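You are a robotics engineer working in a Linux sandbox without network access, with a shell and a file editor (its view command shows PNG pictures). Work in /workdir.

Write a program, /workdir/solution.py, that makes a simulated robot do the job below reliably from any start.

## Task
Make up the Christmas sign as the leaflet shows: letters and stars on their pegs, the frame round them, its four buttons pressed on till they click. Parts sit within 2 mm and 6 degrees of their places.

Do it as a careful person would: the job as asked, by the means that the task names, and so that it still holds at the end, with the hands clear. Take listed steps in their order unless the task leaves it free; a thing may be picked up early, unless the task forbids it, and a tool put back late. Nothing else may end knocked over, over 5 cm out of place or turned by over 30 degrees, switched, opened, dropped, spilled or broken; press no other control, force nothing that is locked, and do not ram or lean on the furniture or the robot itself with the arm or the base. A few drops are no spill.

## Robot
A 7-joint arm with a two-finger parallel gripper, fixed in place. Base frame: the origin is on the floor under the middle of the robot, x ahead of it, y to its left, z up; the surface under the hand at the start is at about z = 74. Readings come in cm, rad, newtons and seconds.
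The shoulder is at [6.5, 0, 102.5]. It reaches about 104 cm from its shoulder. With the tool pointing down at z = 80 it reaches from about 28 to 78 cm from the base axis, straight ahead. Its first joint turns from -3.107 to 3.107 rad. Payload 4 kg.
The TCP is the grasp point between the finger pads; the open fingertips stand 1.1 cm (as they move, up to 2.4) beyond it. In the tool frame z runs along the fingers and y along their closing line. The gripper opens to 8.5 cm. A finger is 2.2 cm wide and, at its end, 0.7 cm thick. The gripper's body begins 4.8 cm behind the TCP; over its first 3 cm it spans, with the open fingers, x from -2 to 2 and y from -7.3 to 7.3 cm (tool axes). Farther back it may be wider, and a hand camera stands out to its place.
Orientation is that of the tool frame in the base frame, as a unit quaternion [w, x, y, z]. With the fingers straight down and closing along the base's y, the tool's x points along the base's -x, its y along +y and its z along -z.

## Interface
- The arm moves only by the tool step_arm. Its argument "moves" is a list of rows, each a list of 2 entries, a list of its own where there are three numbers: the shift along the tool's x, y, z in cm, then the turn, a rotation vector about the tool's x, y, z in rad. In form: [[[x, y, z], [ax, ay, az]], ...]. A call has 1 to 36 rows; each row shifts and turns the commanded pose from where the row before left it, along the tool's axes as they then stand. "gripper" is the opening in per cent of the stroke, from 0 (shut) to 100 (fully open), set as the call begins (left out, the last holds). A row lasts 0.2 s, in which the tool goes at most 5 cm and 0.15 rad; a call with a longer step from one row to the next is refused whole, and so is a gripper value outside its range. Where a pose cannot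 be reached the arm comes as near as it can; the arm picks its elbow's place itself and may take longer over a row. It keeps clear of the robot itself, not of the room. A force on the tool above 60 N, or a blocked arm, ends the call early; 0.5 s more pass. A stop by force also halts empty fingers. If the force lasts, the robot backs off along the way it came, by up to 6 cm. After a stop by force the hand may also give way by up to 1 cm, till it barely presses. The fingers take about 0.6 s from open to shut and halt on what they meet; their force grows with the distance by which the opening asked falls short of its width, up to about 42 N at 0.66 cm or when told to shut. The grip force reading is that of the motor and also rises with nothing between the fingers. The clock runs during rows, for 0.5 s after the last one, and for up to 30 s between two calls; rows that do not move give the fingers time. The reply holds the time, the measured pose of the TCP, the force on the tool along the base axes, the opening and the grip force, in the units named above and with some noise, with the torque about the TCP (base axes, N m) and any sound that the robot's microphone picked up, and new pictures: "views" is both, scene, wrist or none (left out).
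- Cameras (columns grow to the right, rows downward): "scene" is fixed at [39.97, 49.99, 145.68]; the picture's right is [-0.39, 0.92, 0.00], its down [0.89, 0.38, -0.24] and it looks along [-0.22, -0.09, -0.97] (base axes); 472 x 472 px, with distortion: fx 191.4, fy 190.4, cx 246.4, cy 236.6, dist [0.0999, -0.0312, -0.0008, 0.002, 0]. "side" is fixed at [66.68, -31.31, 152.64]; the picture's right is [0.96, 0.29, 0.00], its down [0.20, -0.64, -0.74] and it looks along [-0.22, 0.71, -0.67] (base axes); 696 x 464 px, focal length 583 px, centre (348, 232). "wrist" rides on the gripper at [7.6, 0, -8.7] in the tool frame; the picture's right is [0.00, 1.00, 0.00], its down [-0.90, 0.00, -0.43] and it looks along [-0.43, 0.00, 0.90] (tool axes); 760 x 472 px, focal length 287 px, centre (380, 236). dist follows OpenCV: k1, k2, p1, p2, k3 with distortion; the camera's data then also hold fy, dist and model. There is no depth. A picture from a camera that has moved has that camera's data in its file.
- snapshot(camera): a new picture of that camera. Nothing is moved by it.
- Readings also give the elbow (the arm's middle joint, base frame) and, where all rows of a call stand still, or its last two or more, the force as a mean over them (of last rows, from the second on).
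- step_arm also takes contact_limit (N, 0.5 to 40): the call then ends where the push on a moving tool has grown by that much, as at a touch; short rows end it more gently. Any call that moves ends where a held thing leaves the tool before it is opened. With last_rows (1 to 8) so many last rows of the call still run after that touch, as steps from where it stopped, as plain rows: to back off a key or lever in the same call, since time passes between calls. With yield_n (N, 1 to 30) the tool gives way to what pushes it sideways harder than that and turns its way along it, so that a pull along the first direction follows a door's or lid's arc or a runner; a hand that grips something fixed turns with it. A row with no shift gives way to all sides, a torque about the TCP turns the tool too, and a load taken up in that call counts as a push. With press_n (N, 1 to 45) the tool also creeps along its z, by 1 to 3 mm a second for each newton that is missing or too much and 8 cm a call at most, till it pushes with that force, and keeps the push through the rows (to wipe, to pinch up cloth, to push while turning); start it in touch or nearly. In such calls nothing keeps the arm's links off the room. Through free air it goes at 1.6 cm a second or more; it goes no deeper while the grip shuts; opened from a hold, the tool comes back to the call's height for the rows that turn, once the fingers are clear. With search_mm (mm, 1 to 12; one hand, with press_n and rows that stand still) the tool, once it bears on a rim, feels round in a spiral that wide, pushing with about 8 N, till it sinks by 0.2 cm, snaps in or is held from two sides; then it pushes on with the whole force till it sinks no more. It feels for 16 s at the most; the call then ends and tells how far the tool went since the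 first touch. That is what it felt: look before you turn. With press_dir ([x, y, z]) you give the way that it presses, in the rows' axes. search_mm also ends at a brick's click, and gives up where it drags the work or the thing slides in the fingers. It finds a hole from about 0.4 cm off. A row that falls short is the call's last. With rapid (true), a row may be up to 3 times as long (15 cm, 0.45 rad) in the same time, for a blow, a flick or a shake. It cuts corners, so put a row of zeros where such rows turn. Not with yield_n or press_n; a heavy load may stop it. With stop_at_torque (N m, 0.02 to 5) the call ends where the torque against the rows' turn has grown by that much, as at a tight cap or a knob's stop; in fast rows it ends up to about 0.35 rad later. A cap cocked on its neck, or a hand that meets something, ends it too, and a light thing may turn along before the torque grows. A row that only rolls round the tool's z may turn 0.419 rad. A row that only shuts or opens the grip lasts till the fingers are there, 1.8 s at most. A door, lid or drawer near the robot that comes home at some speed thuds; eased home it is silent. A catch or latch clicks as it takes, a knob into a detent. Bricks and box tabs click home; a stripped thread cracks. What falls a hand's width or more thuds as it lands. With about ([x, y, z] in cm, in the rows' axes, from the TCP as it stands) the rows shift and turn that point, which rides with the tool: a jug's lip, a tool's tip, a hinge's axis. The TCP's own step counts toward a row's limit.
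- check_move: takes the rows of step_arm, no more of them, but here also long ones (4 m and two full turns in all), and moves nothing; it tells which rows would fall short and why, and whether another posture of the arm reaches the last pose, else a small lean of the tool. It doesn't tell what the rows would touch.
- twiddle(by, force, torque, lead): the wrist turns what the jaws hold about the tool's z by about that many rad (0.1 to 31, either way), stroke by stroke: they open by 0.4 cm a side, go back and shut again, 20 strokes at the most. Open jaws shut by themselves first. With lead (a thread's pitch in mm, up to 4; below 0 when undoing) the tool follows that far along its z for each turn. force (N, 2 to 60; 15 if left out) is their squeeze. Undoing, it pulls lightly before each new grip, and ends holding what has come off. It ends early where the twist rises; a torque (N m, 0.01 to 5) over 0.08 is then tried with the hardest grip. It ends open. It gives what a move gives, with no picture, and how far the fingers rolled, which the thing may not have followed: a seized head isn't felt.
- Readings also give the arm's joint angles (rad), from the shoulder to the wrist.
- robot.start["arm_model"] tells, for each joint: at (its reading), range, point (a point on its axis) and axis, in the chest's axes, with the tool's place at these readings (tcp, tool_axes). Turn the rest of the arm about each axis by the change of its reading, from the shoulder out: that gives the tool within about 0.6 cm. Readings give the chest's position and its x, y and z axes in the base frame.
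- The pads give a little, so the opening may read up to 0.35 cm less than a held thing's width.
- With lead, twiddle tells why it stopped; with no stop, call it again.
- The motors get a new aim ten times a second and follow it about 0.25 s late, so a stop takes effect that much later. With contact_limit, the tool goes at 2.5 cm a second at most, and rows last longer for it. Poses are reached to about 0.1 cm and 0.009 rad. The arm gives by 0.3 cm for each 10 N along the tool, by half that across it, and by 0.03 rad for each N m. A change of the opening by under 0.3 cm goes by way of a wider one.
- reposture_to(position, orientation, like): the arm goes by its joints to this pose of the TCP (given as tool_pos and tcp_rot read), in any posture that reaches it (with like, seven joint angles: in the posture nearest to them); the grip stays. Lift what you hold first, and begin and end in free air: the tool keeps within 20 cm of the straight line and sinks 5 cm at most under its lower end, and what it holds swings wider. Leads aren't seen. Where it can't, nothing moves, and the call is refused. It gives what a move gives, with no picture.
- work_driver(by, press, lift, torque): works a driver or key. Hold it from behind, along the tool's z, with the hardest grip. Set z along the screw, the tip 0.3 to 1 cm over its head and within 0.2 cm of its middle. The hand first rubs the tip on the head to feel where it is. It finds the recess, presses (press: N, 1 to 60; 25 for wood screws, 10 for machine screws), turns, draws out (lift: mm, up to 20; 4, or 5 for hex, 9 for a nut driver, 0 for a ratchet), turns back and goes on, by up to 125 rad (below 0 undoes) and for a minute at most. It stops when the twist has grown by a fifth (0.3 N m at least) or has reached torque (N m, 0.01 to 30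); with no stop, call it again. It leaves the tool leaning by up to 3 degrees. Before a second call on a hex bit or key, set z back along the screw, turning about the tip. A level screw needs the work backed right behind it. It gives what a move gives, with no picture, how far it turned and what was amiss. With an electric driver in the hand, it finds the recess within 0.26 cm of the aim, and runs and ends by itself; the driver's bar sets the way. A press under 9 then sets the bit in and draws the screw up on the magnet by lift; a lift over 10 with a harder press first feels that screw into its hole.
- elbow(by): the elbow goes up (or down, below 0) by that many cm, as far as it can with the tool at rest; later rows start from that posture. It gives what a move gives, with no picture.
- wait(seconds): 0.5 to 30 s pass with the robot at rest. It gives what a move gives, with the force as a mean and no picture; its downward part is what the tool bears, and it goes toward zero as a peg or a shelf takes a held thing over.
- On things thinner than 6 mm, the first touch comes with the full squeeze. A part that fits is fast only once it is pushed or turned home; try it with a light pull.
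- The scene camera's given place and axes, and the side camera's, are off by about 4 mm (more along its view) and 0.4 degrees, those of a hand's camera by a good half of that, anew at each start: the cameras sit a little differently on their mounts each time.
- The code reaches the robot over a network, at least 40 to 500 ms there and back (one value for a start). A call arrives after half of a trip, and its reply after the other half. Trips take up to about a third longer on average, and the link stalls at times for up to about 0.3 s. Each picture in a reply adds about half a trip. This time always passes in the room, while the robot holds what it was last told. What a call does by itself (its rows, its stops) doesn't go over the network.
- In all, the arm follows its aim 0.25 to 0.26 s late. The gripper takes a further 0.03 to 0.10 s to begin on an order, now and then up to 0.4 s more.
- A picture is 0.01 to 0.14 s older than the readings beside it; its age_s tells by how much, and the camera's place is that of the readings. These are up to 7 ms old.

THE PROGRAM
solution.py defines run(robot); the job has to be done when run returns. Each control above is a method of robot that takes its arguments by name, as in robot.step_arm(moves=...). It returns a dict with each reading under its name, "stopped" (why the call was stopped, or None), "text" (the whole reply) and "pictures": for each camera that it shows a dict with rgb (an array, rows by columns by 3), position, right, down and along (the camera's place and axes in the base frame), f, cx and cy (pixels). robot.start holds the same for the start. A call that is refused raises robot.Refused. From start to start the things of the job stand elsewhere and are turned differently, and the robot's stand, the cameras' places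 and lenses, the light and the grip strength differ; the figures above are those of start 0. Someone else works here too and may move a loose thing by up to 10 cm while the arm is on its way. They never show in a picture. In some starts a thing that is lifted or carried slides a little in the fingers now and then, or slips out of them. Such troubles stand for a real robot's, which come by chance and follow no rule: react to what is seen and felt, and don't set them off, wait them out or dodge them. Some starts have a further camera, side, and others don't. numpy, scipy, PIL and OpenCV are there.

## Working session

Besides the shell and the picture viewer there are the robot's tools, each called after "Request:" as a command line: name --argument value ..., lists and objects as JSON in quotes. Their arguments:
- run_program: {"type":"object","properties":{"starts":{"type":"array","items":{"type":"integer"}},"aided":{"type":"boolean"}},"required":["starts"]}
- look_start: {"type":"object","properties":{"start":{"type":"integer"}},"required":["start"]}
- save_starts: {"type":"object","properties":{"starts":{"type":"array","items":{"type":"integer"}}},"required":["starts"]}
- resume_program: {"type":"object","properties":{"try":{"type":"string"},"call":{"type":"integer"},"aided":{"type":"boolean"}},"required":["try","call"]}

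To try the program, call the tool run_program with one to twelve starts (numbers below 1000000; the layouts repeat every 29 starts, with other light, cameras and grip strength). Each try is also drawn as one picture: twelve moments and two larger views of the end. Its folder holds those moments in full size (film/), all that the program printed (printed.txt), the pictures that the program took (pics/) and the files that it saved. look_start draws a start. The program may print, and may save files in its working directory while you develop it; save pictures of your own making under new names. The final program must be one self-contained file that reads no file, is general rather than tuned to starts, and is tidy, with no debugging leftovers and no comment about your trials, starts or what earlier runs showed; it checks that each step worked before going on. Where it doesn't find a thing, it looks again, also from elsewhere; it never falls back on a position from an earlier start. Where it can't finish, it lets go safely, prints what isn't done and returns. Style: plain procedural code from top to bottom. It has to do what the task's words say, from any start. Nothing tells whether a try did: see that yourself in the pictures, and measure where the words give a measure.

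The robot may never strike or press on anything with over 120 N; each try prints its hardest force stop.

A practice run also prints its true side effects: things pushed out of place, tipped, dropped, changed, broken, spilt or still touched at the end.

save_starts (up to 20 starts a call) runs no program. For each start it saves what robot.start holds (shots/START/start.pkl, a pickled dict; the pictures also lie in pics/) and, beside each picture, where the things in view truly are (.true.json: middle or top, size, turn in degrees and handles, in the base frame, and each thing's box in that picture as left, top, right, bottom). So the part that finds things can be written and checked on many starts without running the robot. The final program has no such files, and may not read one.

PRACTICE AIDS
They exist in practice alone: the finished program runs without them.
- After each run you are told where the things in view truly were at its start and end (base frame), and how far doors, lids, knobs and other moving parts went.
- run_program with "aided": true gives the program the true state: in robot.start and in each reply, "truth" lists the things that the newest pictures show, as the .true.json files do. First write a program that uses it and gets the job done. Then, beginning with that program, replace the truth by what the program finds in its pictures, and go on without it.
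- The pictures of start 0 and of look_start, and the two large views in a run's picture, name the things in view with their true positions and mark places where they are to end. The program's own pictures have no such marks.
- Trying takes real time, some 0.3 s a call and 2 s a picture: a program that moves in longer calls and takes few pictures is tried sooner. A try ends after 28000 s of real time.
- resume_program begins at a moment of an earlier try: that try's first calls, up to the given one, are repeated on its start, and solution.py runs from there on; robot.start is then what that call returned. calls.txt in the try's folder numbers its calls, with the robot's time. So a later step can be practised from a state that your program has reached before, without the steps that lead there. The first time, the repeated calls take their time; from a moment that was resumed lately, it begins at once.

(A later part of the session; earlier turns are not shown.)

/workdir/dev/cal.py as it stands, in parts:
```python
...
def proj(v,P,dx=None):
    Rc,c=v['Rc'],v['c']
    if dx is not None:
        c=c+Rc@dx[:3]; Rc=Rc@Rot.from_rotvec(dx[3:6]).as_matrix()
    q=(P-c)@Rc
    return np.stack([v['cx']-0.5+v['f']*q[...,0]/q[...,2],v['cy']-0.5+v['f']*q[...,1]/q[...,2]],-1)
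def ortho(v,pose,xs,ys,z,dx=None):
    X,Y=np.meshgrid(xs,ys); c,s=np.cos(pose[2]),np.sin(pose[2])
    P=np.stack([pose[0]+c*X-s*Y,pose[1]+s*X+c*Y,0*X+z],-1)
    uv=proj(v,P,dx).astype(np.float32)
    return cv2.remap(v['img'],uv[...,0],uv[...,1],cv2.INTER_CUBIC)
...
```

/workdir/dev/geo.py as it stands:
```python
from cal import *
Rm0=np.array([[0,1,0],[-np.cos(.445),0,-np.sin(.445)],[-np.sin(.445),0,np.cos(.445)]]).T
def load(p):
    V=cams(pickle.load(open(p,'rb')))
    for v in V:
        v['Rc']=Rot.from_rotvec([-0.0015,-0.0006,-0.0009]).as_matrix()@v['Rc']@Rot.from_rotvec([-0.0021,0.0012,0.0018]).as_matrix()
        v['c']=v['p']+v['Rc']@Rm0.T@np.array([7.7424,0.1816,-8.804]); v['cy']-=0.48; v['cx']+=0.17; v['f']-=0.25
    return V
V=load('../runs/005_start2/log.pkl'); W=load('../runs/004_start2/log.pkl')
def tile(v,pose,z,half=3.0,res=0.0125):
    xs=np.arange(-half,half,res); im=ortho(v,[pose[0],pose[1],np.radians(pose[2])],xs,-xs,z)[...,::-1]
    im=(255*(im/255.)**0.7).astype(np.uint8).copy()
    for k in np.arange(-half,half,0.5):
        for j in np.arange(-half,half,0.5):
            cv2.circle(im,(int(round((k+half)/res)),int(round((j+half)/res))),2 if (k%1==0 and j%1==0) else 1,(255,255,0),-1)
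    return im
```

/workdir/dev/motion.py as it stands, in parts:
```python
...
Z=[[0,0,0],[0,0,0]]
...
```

View /tmp/a.png

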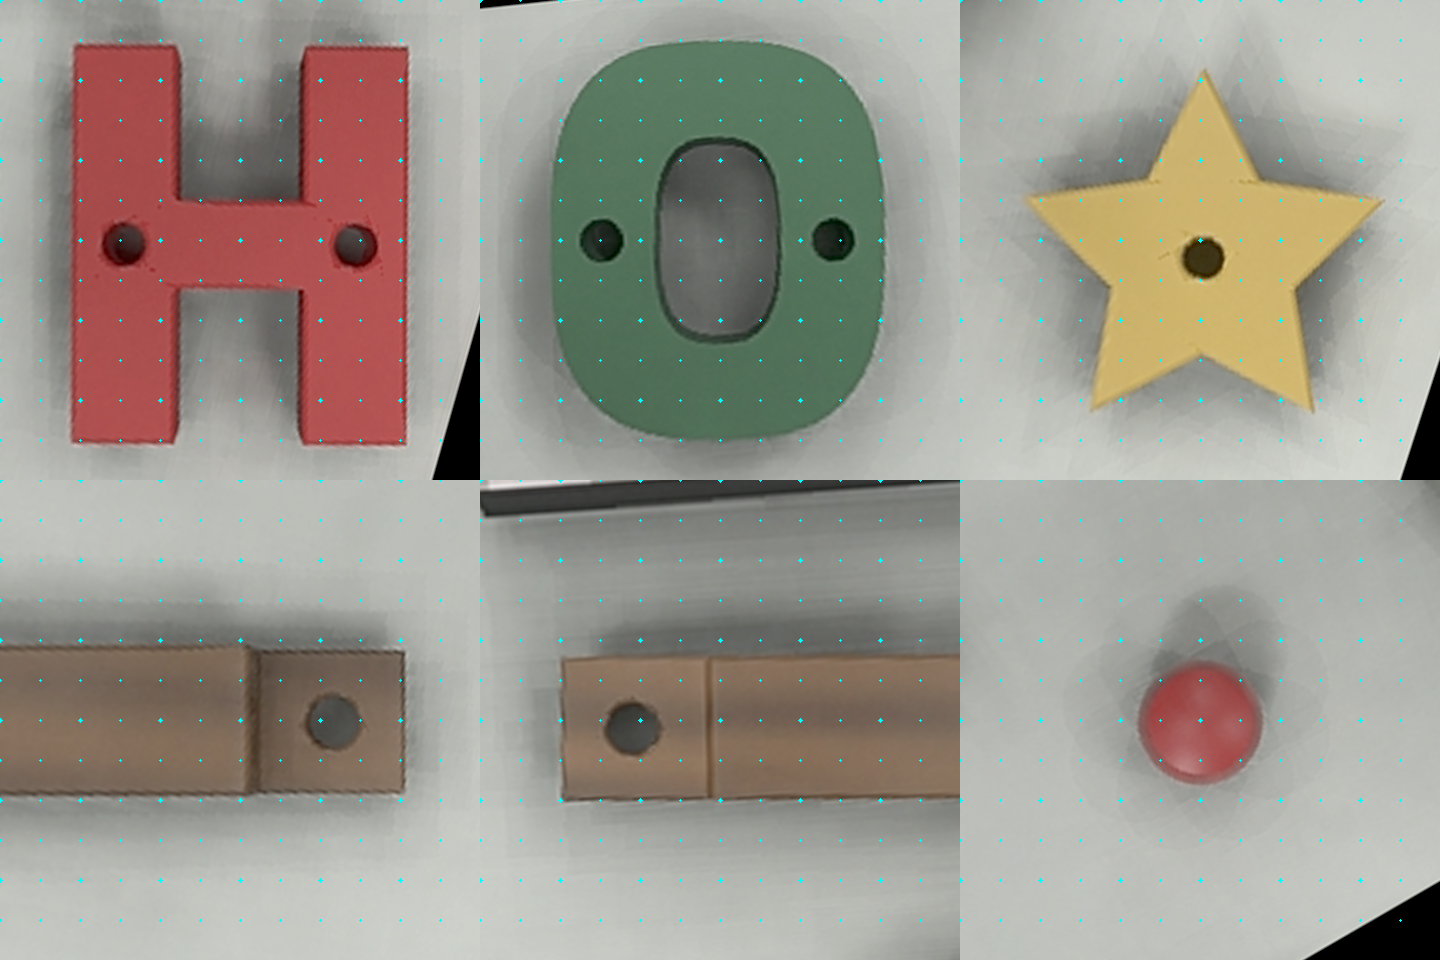

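View /tmp/b.png

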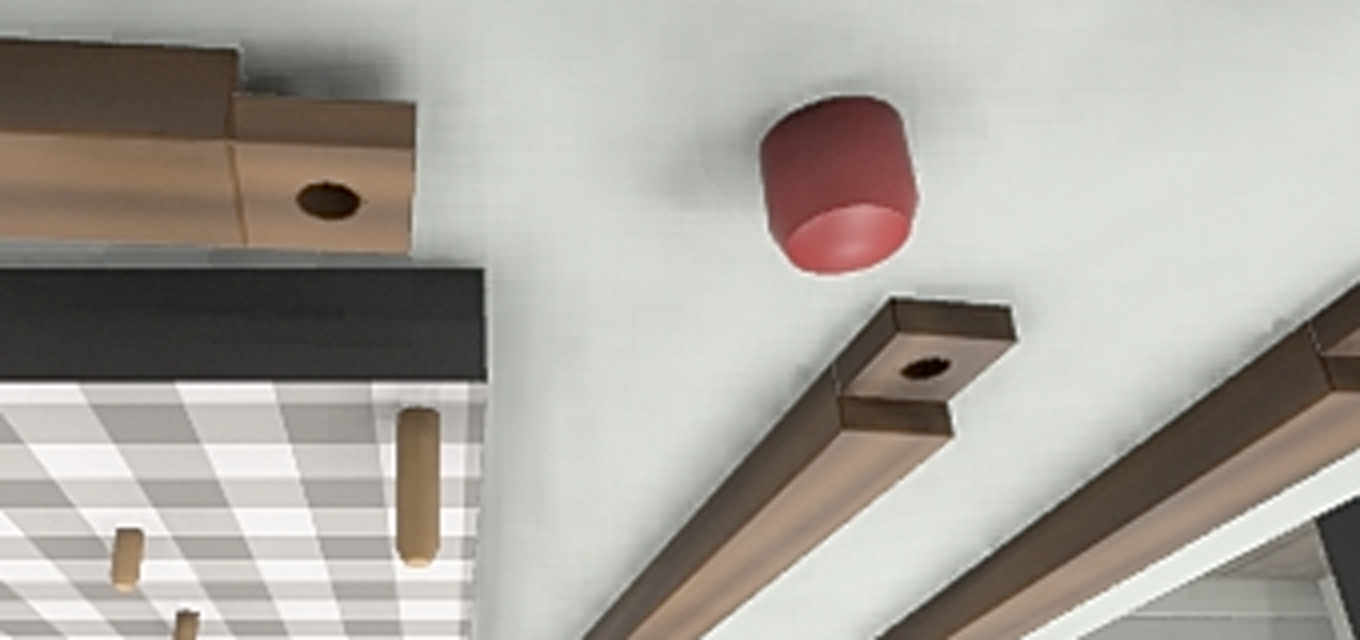

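```bash
cd /workdir/dev; cat > g2.py <<'EOF'
from geo import *
T=[]
for i in (20,22,23):
    v=V[i]; Rt=v['Rc']@(Rm0@Rot.from_rotvec([-0.0021,0.0012,0.0018]).as_matrix()).T
    ys=np.arange(-1,8,0.02); zs=np.arange(-7,3,0.02); Y,Z=np.meshgrid(ys,zs)
    P=np.stack([0*Y+1.1,Y,Z],-1)@Rt.T+v['p']; uv=proj(v,P).astype(np.float32)
    im=cv2.remap(v['img'],uv[...,0],uv[...,1],cv2.INTER_CUBIC)[...,::-1]; im=(255*(im/255.)**0.45).astype(np.uint8).copy()
    for y in np.arange(-1,8,.5):
        for z in np.arange(-7,3,.5): cv2.circle(im,(int(round((y+1)/.02)),int(round((z+7)/.02))),2 if y%1==0 and z%1==0 else 1,(0,0,255) if y==0 or z==0 else (255,255,0),-1)
    T.append(im)
cv2.imwrite('/tmp/a.png',np.hstack(T))
# pegs: voxel carving by colour
pose=[46.7153,43.0988,-0.7616]; c,s=np.cos(pose[2]),np.sin(pose[2]); Rb=np.array([[c,-s,0],[s,c,0],[0,0,1]])
from scipy.ndimage import map_coordinates
def orange(v):
    if 'or' not in v:
        im=v['img'].astype(float)+5; v['or']=(im[...,0]-im[...,2])/(im[...,0]+im[...,2])
    return v['or']
def carve(x0,y0,views,r=0.5,h=1.5):
    g=np.arange(-r,r+.001,.02); zz=np.arange(0.02,h,.04); X,Y,Z=np.meshgrid(g+x0,g+y0,zz,indexing='ij')
    P=np.stack([X,Y,Z],-1)@Rb.T+[pose[0],pose[1],75.8]; vals=[]
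    for v in views:
        uv=proj(v,P); 
        if uv[...,0].min()<0 or uv[...,0].max()>759 or uv[...,1].min()<0 or uv[...,1].max()>471 or ((P-v['c'])@v['Rc'][:,2]).max()>24: continue
        a=map_coordinates(orange(v),[uv[...,1],uv[...,0]],order=1)
        b=map_coordinates(v['img'][...,0],[uv[...,1],uv[...,0]],order=1)
        if np.percentile(b,10)>60 and a.max()>0.2: vals.append(a)
    m=np.sort(np.array(vals),0)[1]>0.16
    k=m[:,:,8:15]
    print(len(vals),np.round([X[:,:,8:15][k].mean(),Y[:,:,8:15][k].mean()],3),np.round(np.sqrt(m.sum((0,1))*4e-4/np.pi),2)[[5,10,15]+list(range(len(zz)-17,len(zz)-6))],Z[m].max())
for x,y in [(-10.3,3.6),(-7.3,3.6),(-5.2,3.6),(-2.2,3.6),(2.1,3.6),(5.1,3.6),(7.3,3.6),(10.2,3.6),(-9,-3.8),(-4.1,-3.8),(-1.1,-3.8),(1.1,-3.8),(4,-3.8),(9,-3.8)]:
    carve(x,y,W+V[:20])
for x,y in [(13.1,-8.6),(13.1,8.6)]: carve(x,y,W+V[:20],.6,2.5)
EOF
python3 g2.py; cd ..; cat > dev/truth.py <<'EOF'
import json,pickle,numpy as np
def truth(i):
    T={}
    for c in ('scene','side','wrist'):
        for t in json.load(open(f'/workdir/shots/{i}/pics/000_{c}.true.json'))['things']:
            T[(t['name'],tuple(t['centre']))]=t
    return list(T.values())
def box(t,n=60):
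    a=np.radians(t['yaw']); R=np.array([[np.cos(a),-np.sin(a)],[np.sin(a),np.cos(a)]]); w,h=t['size'][0]/2,t['size'][1]/2
    s=np.linspace(-1,1,n); P=np.concatenate([np.c_[s*w,0*s+h],np.c_[s*w,0*s-h],np.c_[0*s+w,s*h],np.c_[0*s-w,s*h]])
    return P@R.T+t['centre'][:2]
EOF
cd dev; python3 -c "
from truth import *
from scipy.spatial.distance import cdist
G=[]
for i in range(29):
    T=truth(i)
    for a in range(len(T)):
        for b in range(a):
            d=cdist(box(T[a]),box(T[b])).min()
            if d<1.0: G.append((round(float(d),2),i,T[a]['name'],T[b]['name']))
G.sort(); print(len(G)); print(*G[:22],sep='\n')
"
```

```text
13 [-9.992  3.618] [0.24 0.24 0.23 0.19 0.18 0.17 0.15 0.13 0.1  0.07 0.04 0.   0.   0.  ] 1.0999999999999999
13 [-7.052  3.609] [0.24 0.25 0.24 0.21 0.2  0.18 0.15 0.12 0.1  0.06 0.02 0.   0.   0.  ] 1.0999999999999999
12 [-4.947  3.608] [0.24 0.24 0.24 0.21 0.2  0.19 0.17 0.15 0.13 0.11 0.09 0.06 0.04 0.01] 1.2199999999999998
14 [-2.049  3.603] [0.24 0.24 0.24 0.22 0.2  0.19 0.17 0.14 0.12 0.08 0.03 0.   0.   0.  ] 1.0999999999999999
15 [2.057 3.596] [0.23 0.23 0.23 0.22 0.2  0.19 0.16 0.13 0.1  0.05 0.   0.   0.   0.  ] 1.0599999999999998
16 [4.951 3.599] [0.23 0.23 0.24 0.22 0.2  0.18 0.15 0.11 0.06 0.   0.   0.   0.   0.  ] 1.0199999999999998
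17 [7.048 3.602] [0.22 0.23 0.24 0.21 0.19 0.17 0.15 0.11 0.06 0.   0.   0.   0.   0.  ] 1.0199999999999998
17 [9.95  3.601] [0.23 0.24 0.24 0.21 0.19 0.16 0.13 0.08 0.03 0.   0.   0.   0.   0.  ] 1.0199999999999998
13 [-8.716 -3.598] [0.23 0.23 0.23 0.21 0.2  0.18 0.15 0.12 0.1  0.07 0.04 0.   0.   0.  ] 1.0999999999999999
15 [-3.955 -3.599] [0.23 0.23 0.23 0.2  0.19 0.17 0.15 0.13 0.09 0.05 0.   0.   0.   0.  ] 1.0599999999999998
17 [-1.047 -3.596] [0.22 0.22 0.22 0.2  0.19 0.17 0.15 0.13 0.1  0.06 0.   0.   0.   0.  ] 1.0599999999999998
18 [ 1.041 -3.596] [0.22 0.23 0.23 0.2  0.19 0.17 0.14 0.11 0.07 0.01 0.   0.   0.   0.  ] 1.0599999999999998
17 [ 3.947 -3.596] [0.22 0.22 0.23 0.2  0.19 0.17 0.15 0.12 0.08 0.04 0.   0.   0.   0.  ] 1.0599999999999998
21 [ 8.709 -3.594] [0.22 0.23 0.23 0.2  0.19 0.17 0.14 0.09 0.   0.   0.   0.   0.   0.  ] 0.9799999999999999
19 [13.107 -8.595] [0.28 0.28 0.29 0.27 0.26 0.25 0.23 0.21 0.19 0.16 0.1  0.02 0.   0.  ] 2.1399999999999997
12 [13.1    8.602] [0.29 0.29 0.29 0.28 0.27 0.26 0.25 0.23 0.2  0.17 0.13 0.08 0.   0.  ] 2.1399999999999997
0
```

View /tmp/a.png

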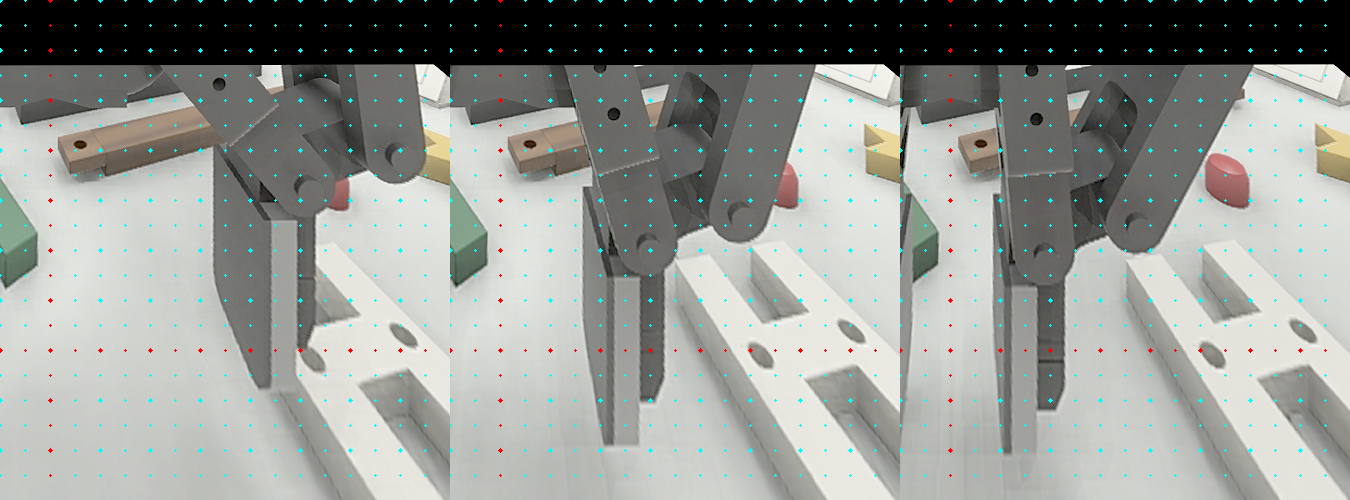

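```bash
cd /workdir/dev; cat > g3.py <<'EOF'
from geo import *
from truth import *
s=pickle.load(open('../shots/0/start.pkl','rb')); p=s['pictures']['side']
v=dict(Rc=np.array([p['right'],p['down'],p['along']]).T,c=p['position'],f=p['f'],cx=p['cx'],cy=p['cy'])
uv=np.array([[465.5,53],[630.75,162.5],[394.25,178.25],[521.25,308.75]])-.5
def corners(x):
    u=np.array([np.cos(x[2]),np.sin(x[2]),0]); n=np.array([-u[1],u[0],0]); up=n*np.sin(x[3])+np.array([0,0,np.cos(x[3])]); o=np.array([x[0],x[1],74.2])
    return np.array([o-u*x[4]/2+up*x[5],o+u*x[4]/2+up*x[5],o-u*x[4]/2,o+u*x[4]/2])
r=least_squares(lambda x:(proj(v,corners(x))-uv).ravel(),[60,55,-.8,.5,42,30]); print(r.x,r.fun,np.degrees(r.x[2:4]))
s=pickle.load(open('../shots/2/start.pkl','rb'))
T=[]
for i in (25,26):
    T.append(ortho(V[i],[46.7,43.1,np.radians(-44)],np.arange(-35,35,.1),np.arange(35,-20,-.1),74.0)[...,::-1])
cv2.imwrite('/tmp/a.png',np.hstack(T))
from scipy.spatial.distance import cdist
G=[]
for i in range(29):
    T=truth(i)
    for a in range(len(T)):
        for b in range(a):
            d=cdist(box(T[a]),box(T[b])).min()
            if d<2.0: G.append((round(float(d),2),i,T[a]['name'][:14],T[b]['name'][:14]))
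G.sort(); print(len(G)); print(*G[:16],sep='\n')
EOF
python3 g3.py
```

```text
[61.3151 56.2408 -0.7916  0.5181 42.6468 30.1513] [-0.3617  0.098   0.3357  0.002   0.3422  0.0357 -0.3369 -0.1154] [-45.3555  29.6853]
65
(1.27, 20, 'short frame st', 'gingham peg bo')
(1.4, 20, 'thick white h', 'gingham peg bo')
(1.41, 20, 'long frame str', 'thick white h')
(1.46, 5, 'short frame st', 'thick star')
(1.52, 10, 'short frame st', 'thick white h')
(1.53, 9, 'long frame str', 'long frame str')
(1.53, 9, 'short frame st', 'thick star')
(1.54, 18, 'thick white h', 'thick red o')
(1.57, 2, 'thick white o', 'thick red h')
(1.57, 5, 'corner button', 'thick green h')
(1.58, 25, 'short frame st', 'thick white o')
(1.59, 20, 'corner button', 'long frame str')
(1.61, 15, 'short frame st', 'gingham peg bo')
(1.62, 22, 'short frame st', 'thick white h')
(1.63, 15, 'short frame st', 'thick green o')
(1.63, 19, 'short frame st', 'thick white h')
```

View /tmp/a.png

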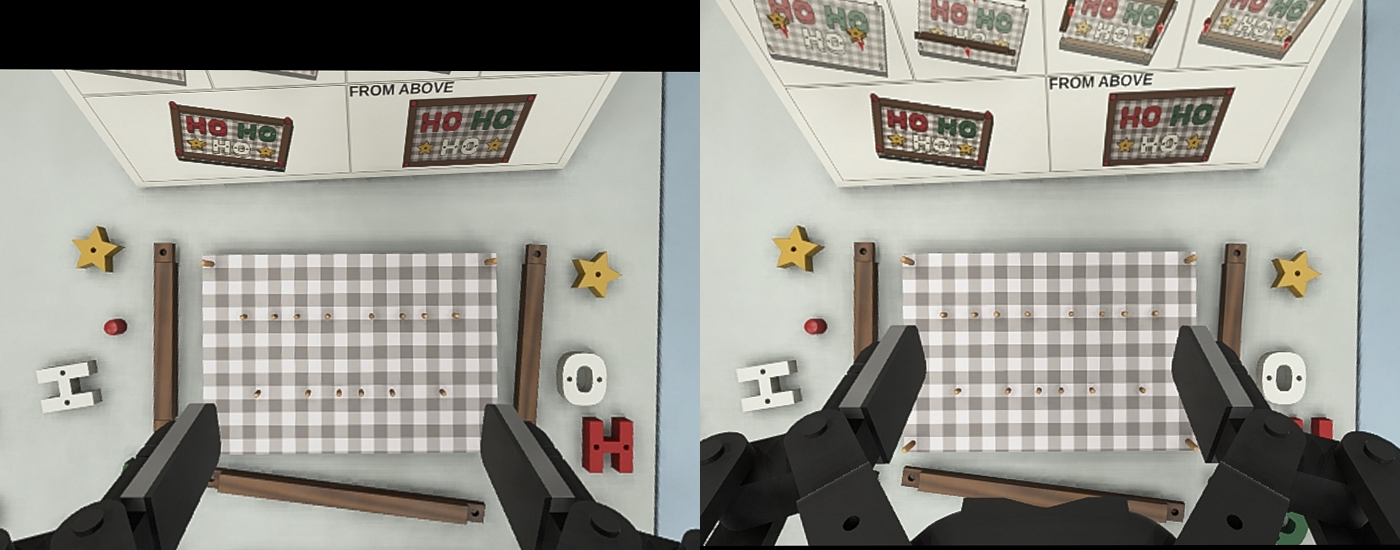

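```bash
cd /workdir; df -h . | tail -1; mkdir -p src; cat > src/10_base.py <<'EOF'
"""Makes up the HO HO HO sign: letters, stars, frame strips and corner buttons, in the leaflet's order.

Everything is found with the hand camera. Lengths are in cm, angles in rad, poses are 4 x 4 matrices.
A part's own frame has its origin in the middle of its underside.
"""
from itertools import product
from types import SimpleNamespace

import cv2
import numpy as np
from scipy.ndimage import gaussian_filter1d, maximum_filter
from scipy.optimize import least_squares
from scipy.spatial.transform import Rotation

# ---------------------------------------------------------------- the robot and the kit

TABLE = 74.0                    # the table's height, refined when the camera is calibrated
SHOULDER = np.array([6.0, 0.0, 102.5])
UPPER_ARM, FOREARM, HAND = 42.1, 31.4, 30.95
REACH = 73.1                    # farthest that the wrist is sent from the shoulder
STROKE = 8.5
CAMERA_PLACE, CAMERA_LEAN = (7.6, 0.0, -8.7), 0.445

BOARD_SIZE = (28.0, 19.0, 1.8)
CHECK = 1.25                    # side of a gingham square
THICK = 1.2                     # of letters, stars and strips
PEG_HEIGHT, POST_HEIGHT = 1.0, 2.1
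LEAFLET_SIZE, LEAFLET_LEAN = (42.6, 30.2), 0.52
UP = np.array([0.0, 0.0, 1.0])


# ---------------------------------------------------------------- poses

def pose_of(position=(0, 0, 0), turn=(0, 0, 0)):
    pose = np.eye(4)
    pose[:3, :3] = Rotation.from_rotvec(turn).as_matrix()
    pose[:3, 3] = position
    return pose


def flat_pose(x, y, z, yaw):
    return pose_of((x, y, z), (0, 0, yaw))


def inverse(pose):
    return np.linalg.inv(pose)


def carry(pose, points):
    return np.asarray(points) @ pose[:3, :3].T + pose[:3, 3]


def shifted(pose, shift):
    return pose_of(shift) @ pose


def turn_of(pose):
    return Rotation.from_matrix(pose[:3, :3]).as_rotvec()


def yaw_of(pose):
    return np.arctan2(pose[1, 0], pose[0, 0])


def slope_of(pose):
    return np.arccos(np.clip(pose[2, 2], -1, 1))


def apart(a, b):
    """The distance and the angle between two poses."""
    between = inverse(a) @ b
    return np.linalg.norm(between[:3, 3]), np.linalg.norm(turn_of(between))


def wrap(angle):
    return (angle + np.pi) % (2 * np.pi) - np.pi


def unit(vectors):
    return vectors / np.maximum(np.linalg.norm(vectors, axis=-1, keepdims=True), 1e-9)


def heading(angle):
    return np.array([np.cos(angle), np.sin(angle), 0.0])


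def azimuth_of(position):
    return np.arctan2(position[1] - SHOULDER[1], position[0] - SHOULDER[0])


def tool_pose(position, yaw, tilt=0.0, roll=0.0):
    """The tool pointing down with its camera towards yaw; tilt swings the fingers to that side."""
    pose = pose_of(position)
    pose[:3, :3] = Rotation.from_euler("ZYX", [yaw, -tilt, np.pi + roll]).as_matrix()
    return pose


def tool_angles(pose):
    yaw, tilt, roll = Rotation.from_matrix(pose[:3, :3]).as_euler("ZYX")
    return yaw, -tilt, wrap(roll - np.pi)


def nominal_mount():
    """The hand camera in the tool's frame; its axes are the picture's right, down and along."""
    mount = pose_of(CAMERA_PLACE)
    c, s = np.cos(CAMERA_LEAN), np.sin(CAMERA_LEAN)
    mount[:3, :3] = np.array([[0, 1, 0], [-c, 0, -s], [-s, 0, c]]).T
    return mount


def finger_tip(opening):
    """How far the fingertips stand beyond the TCP."""
    return 2.41 - 5.7 + np.sqrt(5.7 ** 2 - (opening / 2 - 0.65) ** 2)


def wrist_of(pose):
    return pose[:3, 3] - HAND * pose[:3, 2]


def posture_for(pose):
    """The seven joint angles that give this tool pose with the elbow up, or None out of reach."""
    wrist = wrist_of(pose)
    span = np.linalg.norm(wrist - SHOULDER)
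    if not 30 < span <= REACH:
        return None
    azimuth = azimuth_of(wrist)
    rise = np.arcsin((wrist[2] - SHOULDER[2]) / span)
    lift = np.arccos((UPPER_ARM ** 2 + span ** 2 - FOREARM ** 2) / (2 * UPPER_ARM * span))
    elbow = np.arccos((span ** 2 - UPPER_ARM ** 2 - FOREARM ** 2) / (2 * UPPER_ARM * FOREARM))
    pitch = rise + lift - elbow
    forearm = np.cos(pitch) * heading(azimuth) + np.sin(pitch) * UP
    across = heading(azimuth + np.pi / 2)
    x, z = pose[:3, 0], pose[:3, 2]
    hinge = unit(np.cross(forearm, z))
    twist = np.arctan2(-forearm @ np.cross(across, hinge), across @ hinge)
    bend = np.arccos(np.clip(forearm @ z, -1, 1))
    spin = np.arctan2(x @ hinge, x @ np.cross(z, hinge))
    return [azimuth, np.pi / 2 - rise - lift, 0.0, elbow, twist, bend, spin]


def reachable(pose):
    joints = posture_for(pose)
    return joints is not None and abs(joints[4]) < 2.0 and 0.25 < joints[5] < 1.98 and abs(joints[6]) < 2.5
EOF
cat > dev/t1.py <<'EOF'
exec(open('/workdir/src/10_base.py').read())
import pickle
np.set_printoptions(precision=3,suppress=True)
L=pickle.load(open('/workdir/runs/005_start2/log.pkl','rb'))
s=pickle.load(open('/workdir/shots/2/start.pkl','rb')); M=s['arm_model']
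def fk(q):
    T=np.eye(4)
    for i in range(7):
        p=np.array(M['point'][i]); T=T@pose_of(p)@pose_of(turn=np.array(M['axis'][i])*(q[i]-M['at'][i]))@pose_of(-p)
    E=pose_of(M['tcp']); E[:3,:3]=np.array(M['tool_axes']).T
    return shifted(T@E,[0,0,102.49])
for a in [((50,25,98),-.9,0,0),((50,25,80),-.9,.5,0),((70,25,80),1.9,-.5,0.1),((80,25,78),.3,.6,0)]:
    P=tool_pose(*a); q=posture_for(P); print(np.array(q),apart(fk(q),P),np.array(tool_angles(P)),P[:3,2])
EOF
python3 dev/t1.py
```

```text
/dev/vda        252G  1.7G   80G   3% /
[ 0.517  0.519  0.     1.38   0.     1.243 -1.417] (np.float64(0.14593156068639918), np.float64(0.00016335290589405114)) [-0.9 -0.   0. ] [-0. -0. -1.]
[ 0.811  0.813  0.     1.641  0.662  0.882 -2.191] (np.float64(0.14762296709062447), np.float64(0.0001702881480828541)) [-0.9  0.5  0. ] [ 0.298 -0.376 -0.878]Traceback (most recent call last):
  File "/workdir/dev/t1.py", line 13, in <module>
    P=tool_pose(*a); q=posture_for(P); print(np.array(q),apart(fk(q),P),np.array(tool_angles(P)),P[:3,2])
                                                               ~~^^^
  File "/workdir/dev/t1.py", line 9, in fk
    p=np.array(M['point'][i]); T=T@pose_of(p)@pose_of(turn=np.array(M['axis'][i])*(q[i]-M['at'][i]))@pose_of(-p)
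                                                                                   ~^^^
TypeError: 'NoneType' object is not subscriptable
```

```bash
cd /workdir; cat > src/50_move.py <<'EOF'
# ---------------------------------------------------------------- moving the arm

def note_reply(job, reply):
    w, x, y, z = reply["tcp_rot"]
    job.reply = reply
    job.tool = pose_of(reply["tool_pos"], Rotation.from_quat([x, y, z, w]).as_rotvec())
    job.opening = reply["opening"]


def line_to(start, goal, step):
    """Evenly spaced poses on the straight way to the goal."""
    turn = turn_of(inverse(start) @ goal)
    shift = goal[:3, 3] - start[:3, 3]
    count = int(np.ceil(max(np.linalg.norm(shift) / step, np.linalg.norm(turn) / 0.13, 1e-6)))
    return [shifted(start @ pose_of(turn=turn * k / count), shift * k / count) for k in range(1, count + 1)]


def send(job, poses, rest=0, opening=None, picture=False, **options):
    """Takes the tool through the poses and lets it rest for some rows. Tells whether it got there."""
    poses = list(poses)
    poses += [poses[-1] if poses else job.aim] * rest
    if opening is not None:
        options["gripper"] = float(np.clip(100 * opening / STROKE, 0, 100))
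    while poses:
        batch, poses = poses[:36], poses[36:]
        steps = [inverse(a) @ b for a, b in zip([job.aim] + batch, batch)]
        rows = [[step[:3, 3].round(5).tolist(), turn_of(step).round(6).tolist()] for step in steps]
        views = "wrist" if picture and not poses else "none"
        note_reply(job, job.robot.step_arm(moves=rows, views=views, **options))
        options.pop("gripper", None)
        if job.reply["stopped"] or "out of reach" in job.reply["text"] or "stopped in row" in job.reply["text"]:
            job.aim = job.tool.copy()
            return False
        job.aim = batch[-1]
    return True


def take_view(job):
    """The newest hand camera picture with what is needed to measure in it."""
    if "wrist" not in job.reply.get("pictures", {}):
        send(job, [], rest=2, picture=True)
    return make_view(job.reply["pictures"]["wrist"], job.tool, job.mount, job.opening)


def polar_of(pose):
    azimuth = azimuth_of(pose[:3, 3])
    yaw, tilt, roll = tool_angles(pose)
    radius = np.linalg.norm((pose[:3, 3] - SHOULDER)[:2])
    return np.array([azimuth, radius, pose[2, 3], wrap(yaw - azimuth), tilt, roll])


def pose_from_polar(polar):
    """The pose for these polar figures, drawn in towards the robot where it would be out of reach."""
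    azimuth, radius, height, spin, tilt, roll = polar
    position = SHOULDER * (1, 1, 0) + radius * heading(azimuth) + height * UP
    pose = tool_pose(position, azimuth + spin, tilt, roll)
    for _ in range(4):
        excess = np.linalg.norm(wrist_of(pose) - SHOULDER) - REACH
        pose = shifted(pose, -max(excess, 0) * heading(azimuth))
    return pose


def polar_path(corners, step=4.0):
    """Poses along an arc round the robot from one set of polar figures to the next."""
    poses = []
    for a, b in zip(corners, corners[1:]):
        change = b - a
        length = np.linalg.norm([change[0] * max(a[1], b[1]), change[1], change[2]])
        turn = np.linalg.norm([change[0] + change[3], change[4], change[5]])
        count = int(np.ceil(max(length / step, turn / 0.12, 1e-6)))
        poses += [pose_from_polar(a + change * k / count) for k in range(1, count + 1)]
    return poses


def in_short_steps(start, poses):
    return [pose for a, b in zip([start] + poses, poses) for pose in line_to(a, b, 4.8)]


def look_pose(spot, height, spin=0.0, tilt=0.3):
    """The tool pose that puts the camera at this height straight over a spot of the table."""
    pose = tool_pose((0, 0, 0), azimuth_of(spot) + spin, tilt)
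    return shifted(pose, np.array([spot[0], spot[1], TABLE + height]) - carry(pose, CAMERA_PLACE))


def take_posture(job, pose):
    """Brings the arm to the pose by its joints, with the elbow up."""
    x, y, z, w = Rotation.from_matrix(pose[:3, :3]).as_quat()
    note_reply(job, job.robot.reposture_to(position=pose[:3, 3].tolist(), orientation=[w, x, y, z],
                                           like=[float(angle) for angle in posture_for(pose)]))
    job.aim = pose if apart(pose, job.tool)[0] < 0.5 else job.tool.copy()
EOF
cat > dev/logtail.py <<'EOF'


_run = run
def run(robot):
    import pickle, time, traceback
    log = []
    def keep(name, kw, r):
        d = {k: v for k, v in r.items() if k != 'pictures'}
        if 'wrist' in r.get('pictures', {}):
            p = dict(r['pictures']['wrist']); p['png'] = cv2.imencode('.png', p.pop('rgb'))[1]; d['wrist'] = p
        d['call'] = (name, kw); d['tag'] = DEV.get('tag'); log.append(d); DEV['n'] = len(log) - 1
    class Wrap:
        start = robot.start; Refused = robot.Refused
        def __getattr__(self, name):
            def f(**kw):
                r = getattr(robot, name)(**kw)
                if name != 'check_move': keep(name, kw, r)
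                return r
            return f
    keep('start', {}, robot.start)
    t0 = time.time()
    try:
        _run(Wrap())
    finally:
        pickle.dump(log, open('log.pkl', 'wb')); pickle.dump(DEV, open('dev.pkl', 'wb'))
        print('real', round(time.time() - t0), 'cpu', round(time.process_time()))
DEV = {}
EOF
cat > dev/collect.py <<'EOF'
def run(robot):
    job=SimpleNamespace(robot=robot,mount=nominal_mount()); note_reply(job,robot.start); job.aim=job.tool.copy()
    b=np.array([t['centre'] for t in robot.start['truth'] if 'board' in t['name']][0])
    def go(p):
        assert reachable(p),posture_for(p)
        ok=send(job,in_short_steps(job.aim,polar_path([polar_of(job.aim),polar_of(p)])),rest=2,picture=True)
        if not ok: print(job.reply['text'])
    az=azimuth_of(job.tool[:3,3])
    send(job,line_to(job.aim,shifted(job.aim,(108-job.aim[2,3])*UP),4))
    DEV['tag']='first'
    take_posture(job,look_pose(SHOULDER+50*heading(az),44,0,0.3)); send(job,[],rest=1,picture=True)
    az=azimuth_of(b); DEV['tag']='survey'
    for r,a in [(38,-.6),(38,0),(38,.6),(62,.42),(62,0),(62,-.42)]:
        go(look_pose(SHOULDER+r*heading(az+a),38))
    DEV['tag']='calib'
    near=b-4*heading(az)
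    for h,spin,tilt in [(22,-1.57,0.4),(19,-1.57,-0.15),(20,0,0.1),(19,1.57,-0.15),(22,1.57,0.4)]:
        go(look_pose(near+(0.4-tilt)*12*heading(az+spin),h,spin,tilt))
    print(job.reply['joint angles'],job.reply['t'])
EOF
cat src/10_base.py src/50_move.py dev/collect.py dev/logtail.py > solution.py
```

```text
(no output)
```

Request:
run_program --starts '[5,10,24]' --aided true

```text
start 5: the program ran to its end; ended at 44 s after 14 calls; force stops 0; side effects: none; picture: runs/006_start5/film.png
truly, at the start (base frame, cm): gingham peg board middle [47.9, 35.5, 75.9], turned -47.0 degrees; thick red h middle [60.0, 14.3, 74.6], turned 122.0 degrees; thick red o middle [22.7, 36.6, 74.6], turned -47.0 degrees; thick green h middle [14.6, 45.4, 74.6], turned -118.0 degrees; thick green o middle [47.3, 5.6, 74.6], turned 9.0 degrees; thick white h middle [20.1, 65.7, 74.6], turned -146.0 degrees; thick white o middle [74.1, 31.7, 74.6], turned 144.0 degrees; thick star middle [30.5, 58.1, 74.6], turned 50.0 degrees; thick star middle [68.6, 23.4, 74.6], turned -64.0 degrees; long frame strip middle [30.9, 17.2, 74.6], turned -45.0 degrees; short frame strip middle [33.0, 47.0, 74.6], turned 48.0 degrees; long frame strip middle [34.9, 22.3, 74.6], turned -55.0 degrees; short frame strip middle [58.5, 20.7, 74.6], turned 45.0 degrees; corner button middle [23.9, 56.1, 74.7], turned 151.0 degrees; corner button middle [50.9, 10.5, 74.7], turned 6.0 degrees; corner button middle [17.6, 40.4, 74.7], turned -171.0 degrees
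truly, at the end (base frame, cm): gingham peg board middle [47.9, 35.5, 75.9], turned -47.0 degrees; thick red h middle [60.0, 14.3, 74.6], turned 122.0 degrees; thick red o middle [22.7, 36.6, 74.6], turned -47.0 degrees; thick green h middle [14.6, 45.4, 74.6], turned -118.0 degrees; thick green o middle [47.3, 5.6, 74.6], turned 9.0 degrees; thick white h middle [20.1, 65.7, 74.6], turned -146.0 degrees; thick white o middle [74.1, 31.7, 74.6], turned 144.0 degrees; thick star middle [30.5, 58.1, 74.6], turned 50.0 degrees; thick star middle [68.6, 23.4, 74.6], turned -64.0 degrees; long frame strip middle [30.9, 17.2, 74.6], turned -45.0 degrees; short frame strip middle [33.0, 47.0, 74.6], turned 48.0 degrees; long frame strip middle [34.9, 22.3, 74.6], turned -55.0 degrees; short frame strip middle [58.5, 20.7, 74.6], turned 45.0 degrees; corner button middle [23.9, 56.1, 74.7], turned 151.0 degrees; corner button middle [50.9, 10.5, 74.7], turned 6.0 degrees; corner button middle [17.6, 40.4, 74.7], turned -171.0 degrees
[-0.007, 0.897, -0.757, 1.477, 0.204, 1.009, 1.607] 43.2
real 56 cpu 2

start 10: the program ran to its end; ended at 41 s after 14 calls; force stops 0; side effects: none; picture: runs/006_start10/film.png
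truly, at the start (base frame, cm): gingham peg board middle [46.4, 40.5, 75.9], turned -38.0 degrees; thick red h middle [75.5, 36.7, 74.6], turned 152.0 degrees; thick red o middle [22.8, 62.6, 74.6], turned 13.0 degrees; thick green h middle [35.4, 64.6, 74.6], turned 167.0 degrees; thick green o middle [56.8, 11.6, 74.6], turned -124.0 degrees; thick white h middle [27.1, 55.5, 74.6], turned 30.0 degrees; thick white o middle [64.1, 24.7, 74.6], turned -51.0 degrees; thick star middle [25.8, 72.8, 74.6], turned -113.0 degrees; thick star middle [70.0, 30.0, 74.6], turned -7.0 degrees; long frame strip middle [29.8, 27.8, 74.6], turned -43.0 degrees; short frame strip middle [32.7, 53.5, 74.6], turned 45.0 degrees; long frame strip middle [33.2, 31.1, 74.6], turned -47.0 degrees; short frame strip middle [55.9, 24.1, 74.6], turned 45.0 degrees; corner button middle [20.6, 44.6, 74.7], turned -7.0 degrees; corner button middle [55.7, 18.8, 74.7], turned 110.0 degrees; corner button middle [12.0, 52.6, 74.7], turned -15.0 degrees
truly, at the end (base frame, cm): gingham peg board middle [46.4, 40.5, 75.9], turned -38.0 degrees; thick red h middle [75.5, 36.7, 74.6], turned 152.0 degrees; thick red o middle [22.8, 62.6, 74.6], turned 13.0 degrees; thick green h middle [35.4, 64.6, 74.6], turned 167.0 degrees; thick green o middle [56.8, 11.6, 74.6], turned -124.0 degrees; thick white h middle [27.1, 55.5, 74.6], turned 30.0 degrees; thick white o middle [64.1, 24.7, 74.6], turned -51.0 degrees; thick star middle [25.8, 72.8, 74.6], turned -113.0 degrees; thick star middle [70.0, 30.0, 74.6], turned -7.0 degrees; long frame strip middle [29.8, 27.8, 74.6], turned -43.0 degrees; short frame strip middle [32.7, 53.5, 74.6], turned 45.0 degrees; long frame strip middle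 [33.2, 31.1, 74.6], turned -47.0 degrees; short frame strip middle [55.9, 24.1, 74.6], turned 45.0 degrees; corner button middle [20.6, 44.6, 74.7], turned -7.0 degrees; corner button middle [55.7, 18.8, 74.7], turned 110.0 degrees; corner button middle [12.0, 52.6, 74.7], turned -15.0 degrees
[0.194, 0.88, -0.574, 1.388, 0.045, 1.04, 1.73] 40.9
real 54 cpu 2

start 24: the program ran to its end; ended at 43 s after 14 calls; force stops 0; side effects: none; picture: runs/006_start24/film.png
truly, at the start (base frame, cm): gingham peg board middle [48.9, 32.9, 75.9], turned -92.0 degrees; thick red h middle [46.6, 3.6, 74.6], turned 44.0 degrees; thick red o middle [51.5, 62.3, 74.6], turned 133.0 degrees; thick green h middle [40.1, 58.1, 74.6], turned -114.0 degrees; thick green o middle [36.7, 1.9, 74.6], turned -142.0 degrees; thick white h middle [58.8, 67.8, 74.6], turned 172.0 degrees; thick white o middle [74.1, 3.5, 74.6], turned -48.0 degrees; thick star middle [70.5, 62.8, 74.6], turned 10.0 degrees; thick star middle [56.0, 1.2, 74.6], turned -120.0 degrees; long frame strip middle [31.7, 35.6, 74.6], turned -91.0 degrees; short frame strip middle [50.5, 50.4, 74.6], turned -4.0 degrees; long frame strip middle [36.3, 31.5, 74.6], turned -90.0 degrees; short frame strip middle [50.7, 14.2, 74.6], turned 5.0 degrees; corner button middle [27.9, 27.3, 74.7], turned 16.0 degrees; corner button middle [56.4, 7.7, 74.7], turned -72.0 degrees; corner button middle [40.9, 64.0, 74.7], turned -58.0 degrees
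truly, at the end (base frame, cm): gingham peg board middle [48.9, 32.9, 75.9], turned -92.0 degrees; thick red h middle [46.6, 3.6, 74.6], turned 44.0 degrees; thick red o middle [51.5, 62.3, 74.6], turned 133.0 degrees; thick green h middle [40.1, 58.1, 74.6], turned -114.0 degrees; thick green o middle [36.7, 1.9, 74.6], turned -142.0 degrees; thick white h middle [58.8, 67.8, 74.6], turned 172.0 degrees; thick white o middle [74.1, 3.5, 74.6], turned -48.0 degrees; thick star middle [70.5, 62.8, 74.6], turned 10.0 degrees; thick star middle [56.0, 1.2, 74.6], turned -120.0 degrees; long frame strip middle [31.7, 35.6, 74.6], turned -91.0 degrees; short frame strip middle [50.5, 50.4, 74.6], turned -4.0 degrees; long frame strip middle [36.3, 31.5, 74.6], turned -90.0 degrees; short frame strip middle [50.7, 14.2, 74.6], turned 5.0 degrees; corner button middle [27.9, 27.3, 74.7], turned 16.0 degrees; corner button middle [56.4, 7.7, 74.7], turned -72.0 degrees; corner button middle [40.9, 64.0, 74.7], turned -58.0 degrees
[0.04, 0.815, -0.538, 1.511, -0.012, 0.981, 1.785] 42.8
real 56 cpu 2
```

```bash
cd /workdir; cat > dev/lib.py <<'EOF'
import glob, pickle, time, sys
for _f in sorted(glob.glob('/workdir/src/*.py')): exec(compile(open(_f).read(),_f,'exec'))
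np.set_printoptions(precision=3,suppress=True,linewidth=200)
def load(d):
    L=pickle.load(open(f'/workdir/runs/{d}/log.pkl','rb'))
    return L
def tool_of(r):
    w,x,y,z=r['tcp_rot']; return pose_of(r['tool_pos'],Rotation.from_quat([x,y,z,w]).as_rotvec())
def rgb(r): return cv2.imdecode(r['wrist']['png'],1)
def view_of(r,mount=None):
    p=dict(r['wrist']); p['rgb']=rgb(r)
    return make_view(p,tool_of(r),nominal_mount() if mount is None else mount,r['opening'])
def sheet(ims,cols,path='/tmp/a.png',scale=1.0,labels=None):
    ims=[cv2.resize(np.ascontiguousarray(i[...,::-1]),None,fx=scale,fy=scale,interpolation=cv2.INTER_AREA if scale<1 else cv2.INTER_CUBIC) for i in ims]
    if labels is not None:
        for i,l in zip(ims,labels): cv2.putText(i,str(l),(4,20),0,0.7,(0,255,255),2)
    while len(ims)%cols: ims.append(ims[0]*0)
    cv2.imwrite(path,np.vstack([np.hstack(ims[i:i+cols]) for i in range(0,len(ims),cols)]))
EOF
cd dev; python3 -c "
from lib import *
L=[r for r in load('006_start24') if 'wrist' in r][1:]
sheet([rgb(r) for r in L],4,scale=.6,labels=range(12))
for r in load('006_start5'): print(r['t'],r['joint angles'])
"
```

```text
0.0 [2.073, -0.806, 1.386, 1.62, 0.794, 1.669, 2.473]
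1.0 [2.079, -0.77, 1.36, 1.534, 0.763, 1.742, 2.505]
9.2 [-0.119, 0.134, 0.035, 1.669, -0.002, 1.042, 0.003]
10.2 [-0.119, 0.133, 0.035, 1.669, -0.002, 1.042, 0.003]
12.6 [-0.002, -0.103, -0.091, 2.112, -0.014, 0.829, 0.021]
15.1 [0.278, -0.101, -0.38, 2.101, -0.063, 0.836, 0.075]
17.5 [0.55, -0.119, -0.656, 2.098, -0.129, 0.84, 0.159]
20.3 [0.759, 0.517, -0.595, 1.414, 0.384, 1.012, -0.286]
23.2 [0.407, 0.494, -0.469, 1.415, 0.29, 0.995, -0.211]
26.0 [0.051, 0.476, -0.361, 1.415, 0.22, 0.984, -0.162]
29.4 [1.309, 0.794, 0.536, 1.515, 0.024, 0.988, -1.778]
31.9 [0.808, 0.684, 0.255, 1.548, -0.379, 0.953, -1.381]
36.3 [0.621, 0.576, -0.117, 1.798, 0.112, 0.674, -0.094]
40.8 [0.457, 0.742, -0.489, 1.527, 0.562, 1.012, 1.251]
43.2 [-0.007, 0.897, -0.757, 1.477, 0.204, 1.009, 1.607]
```

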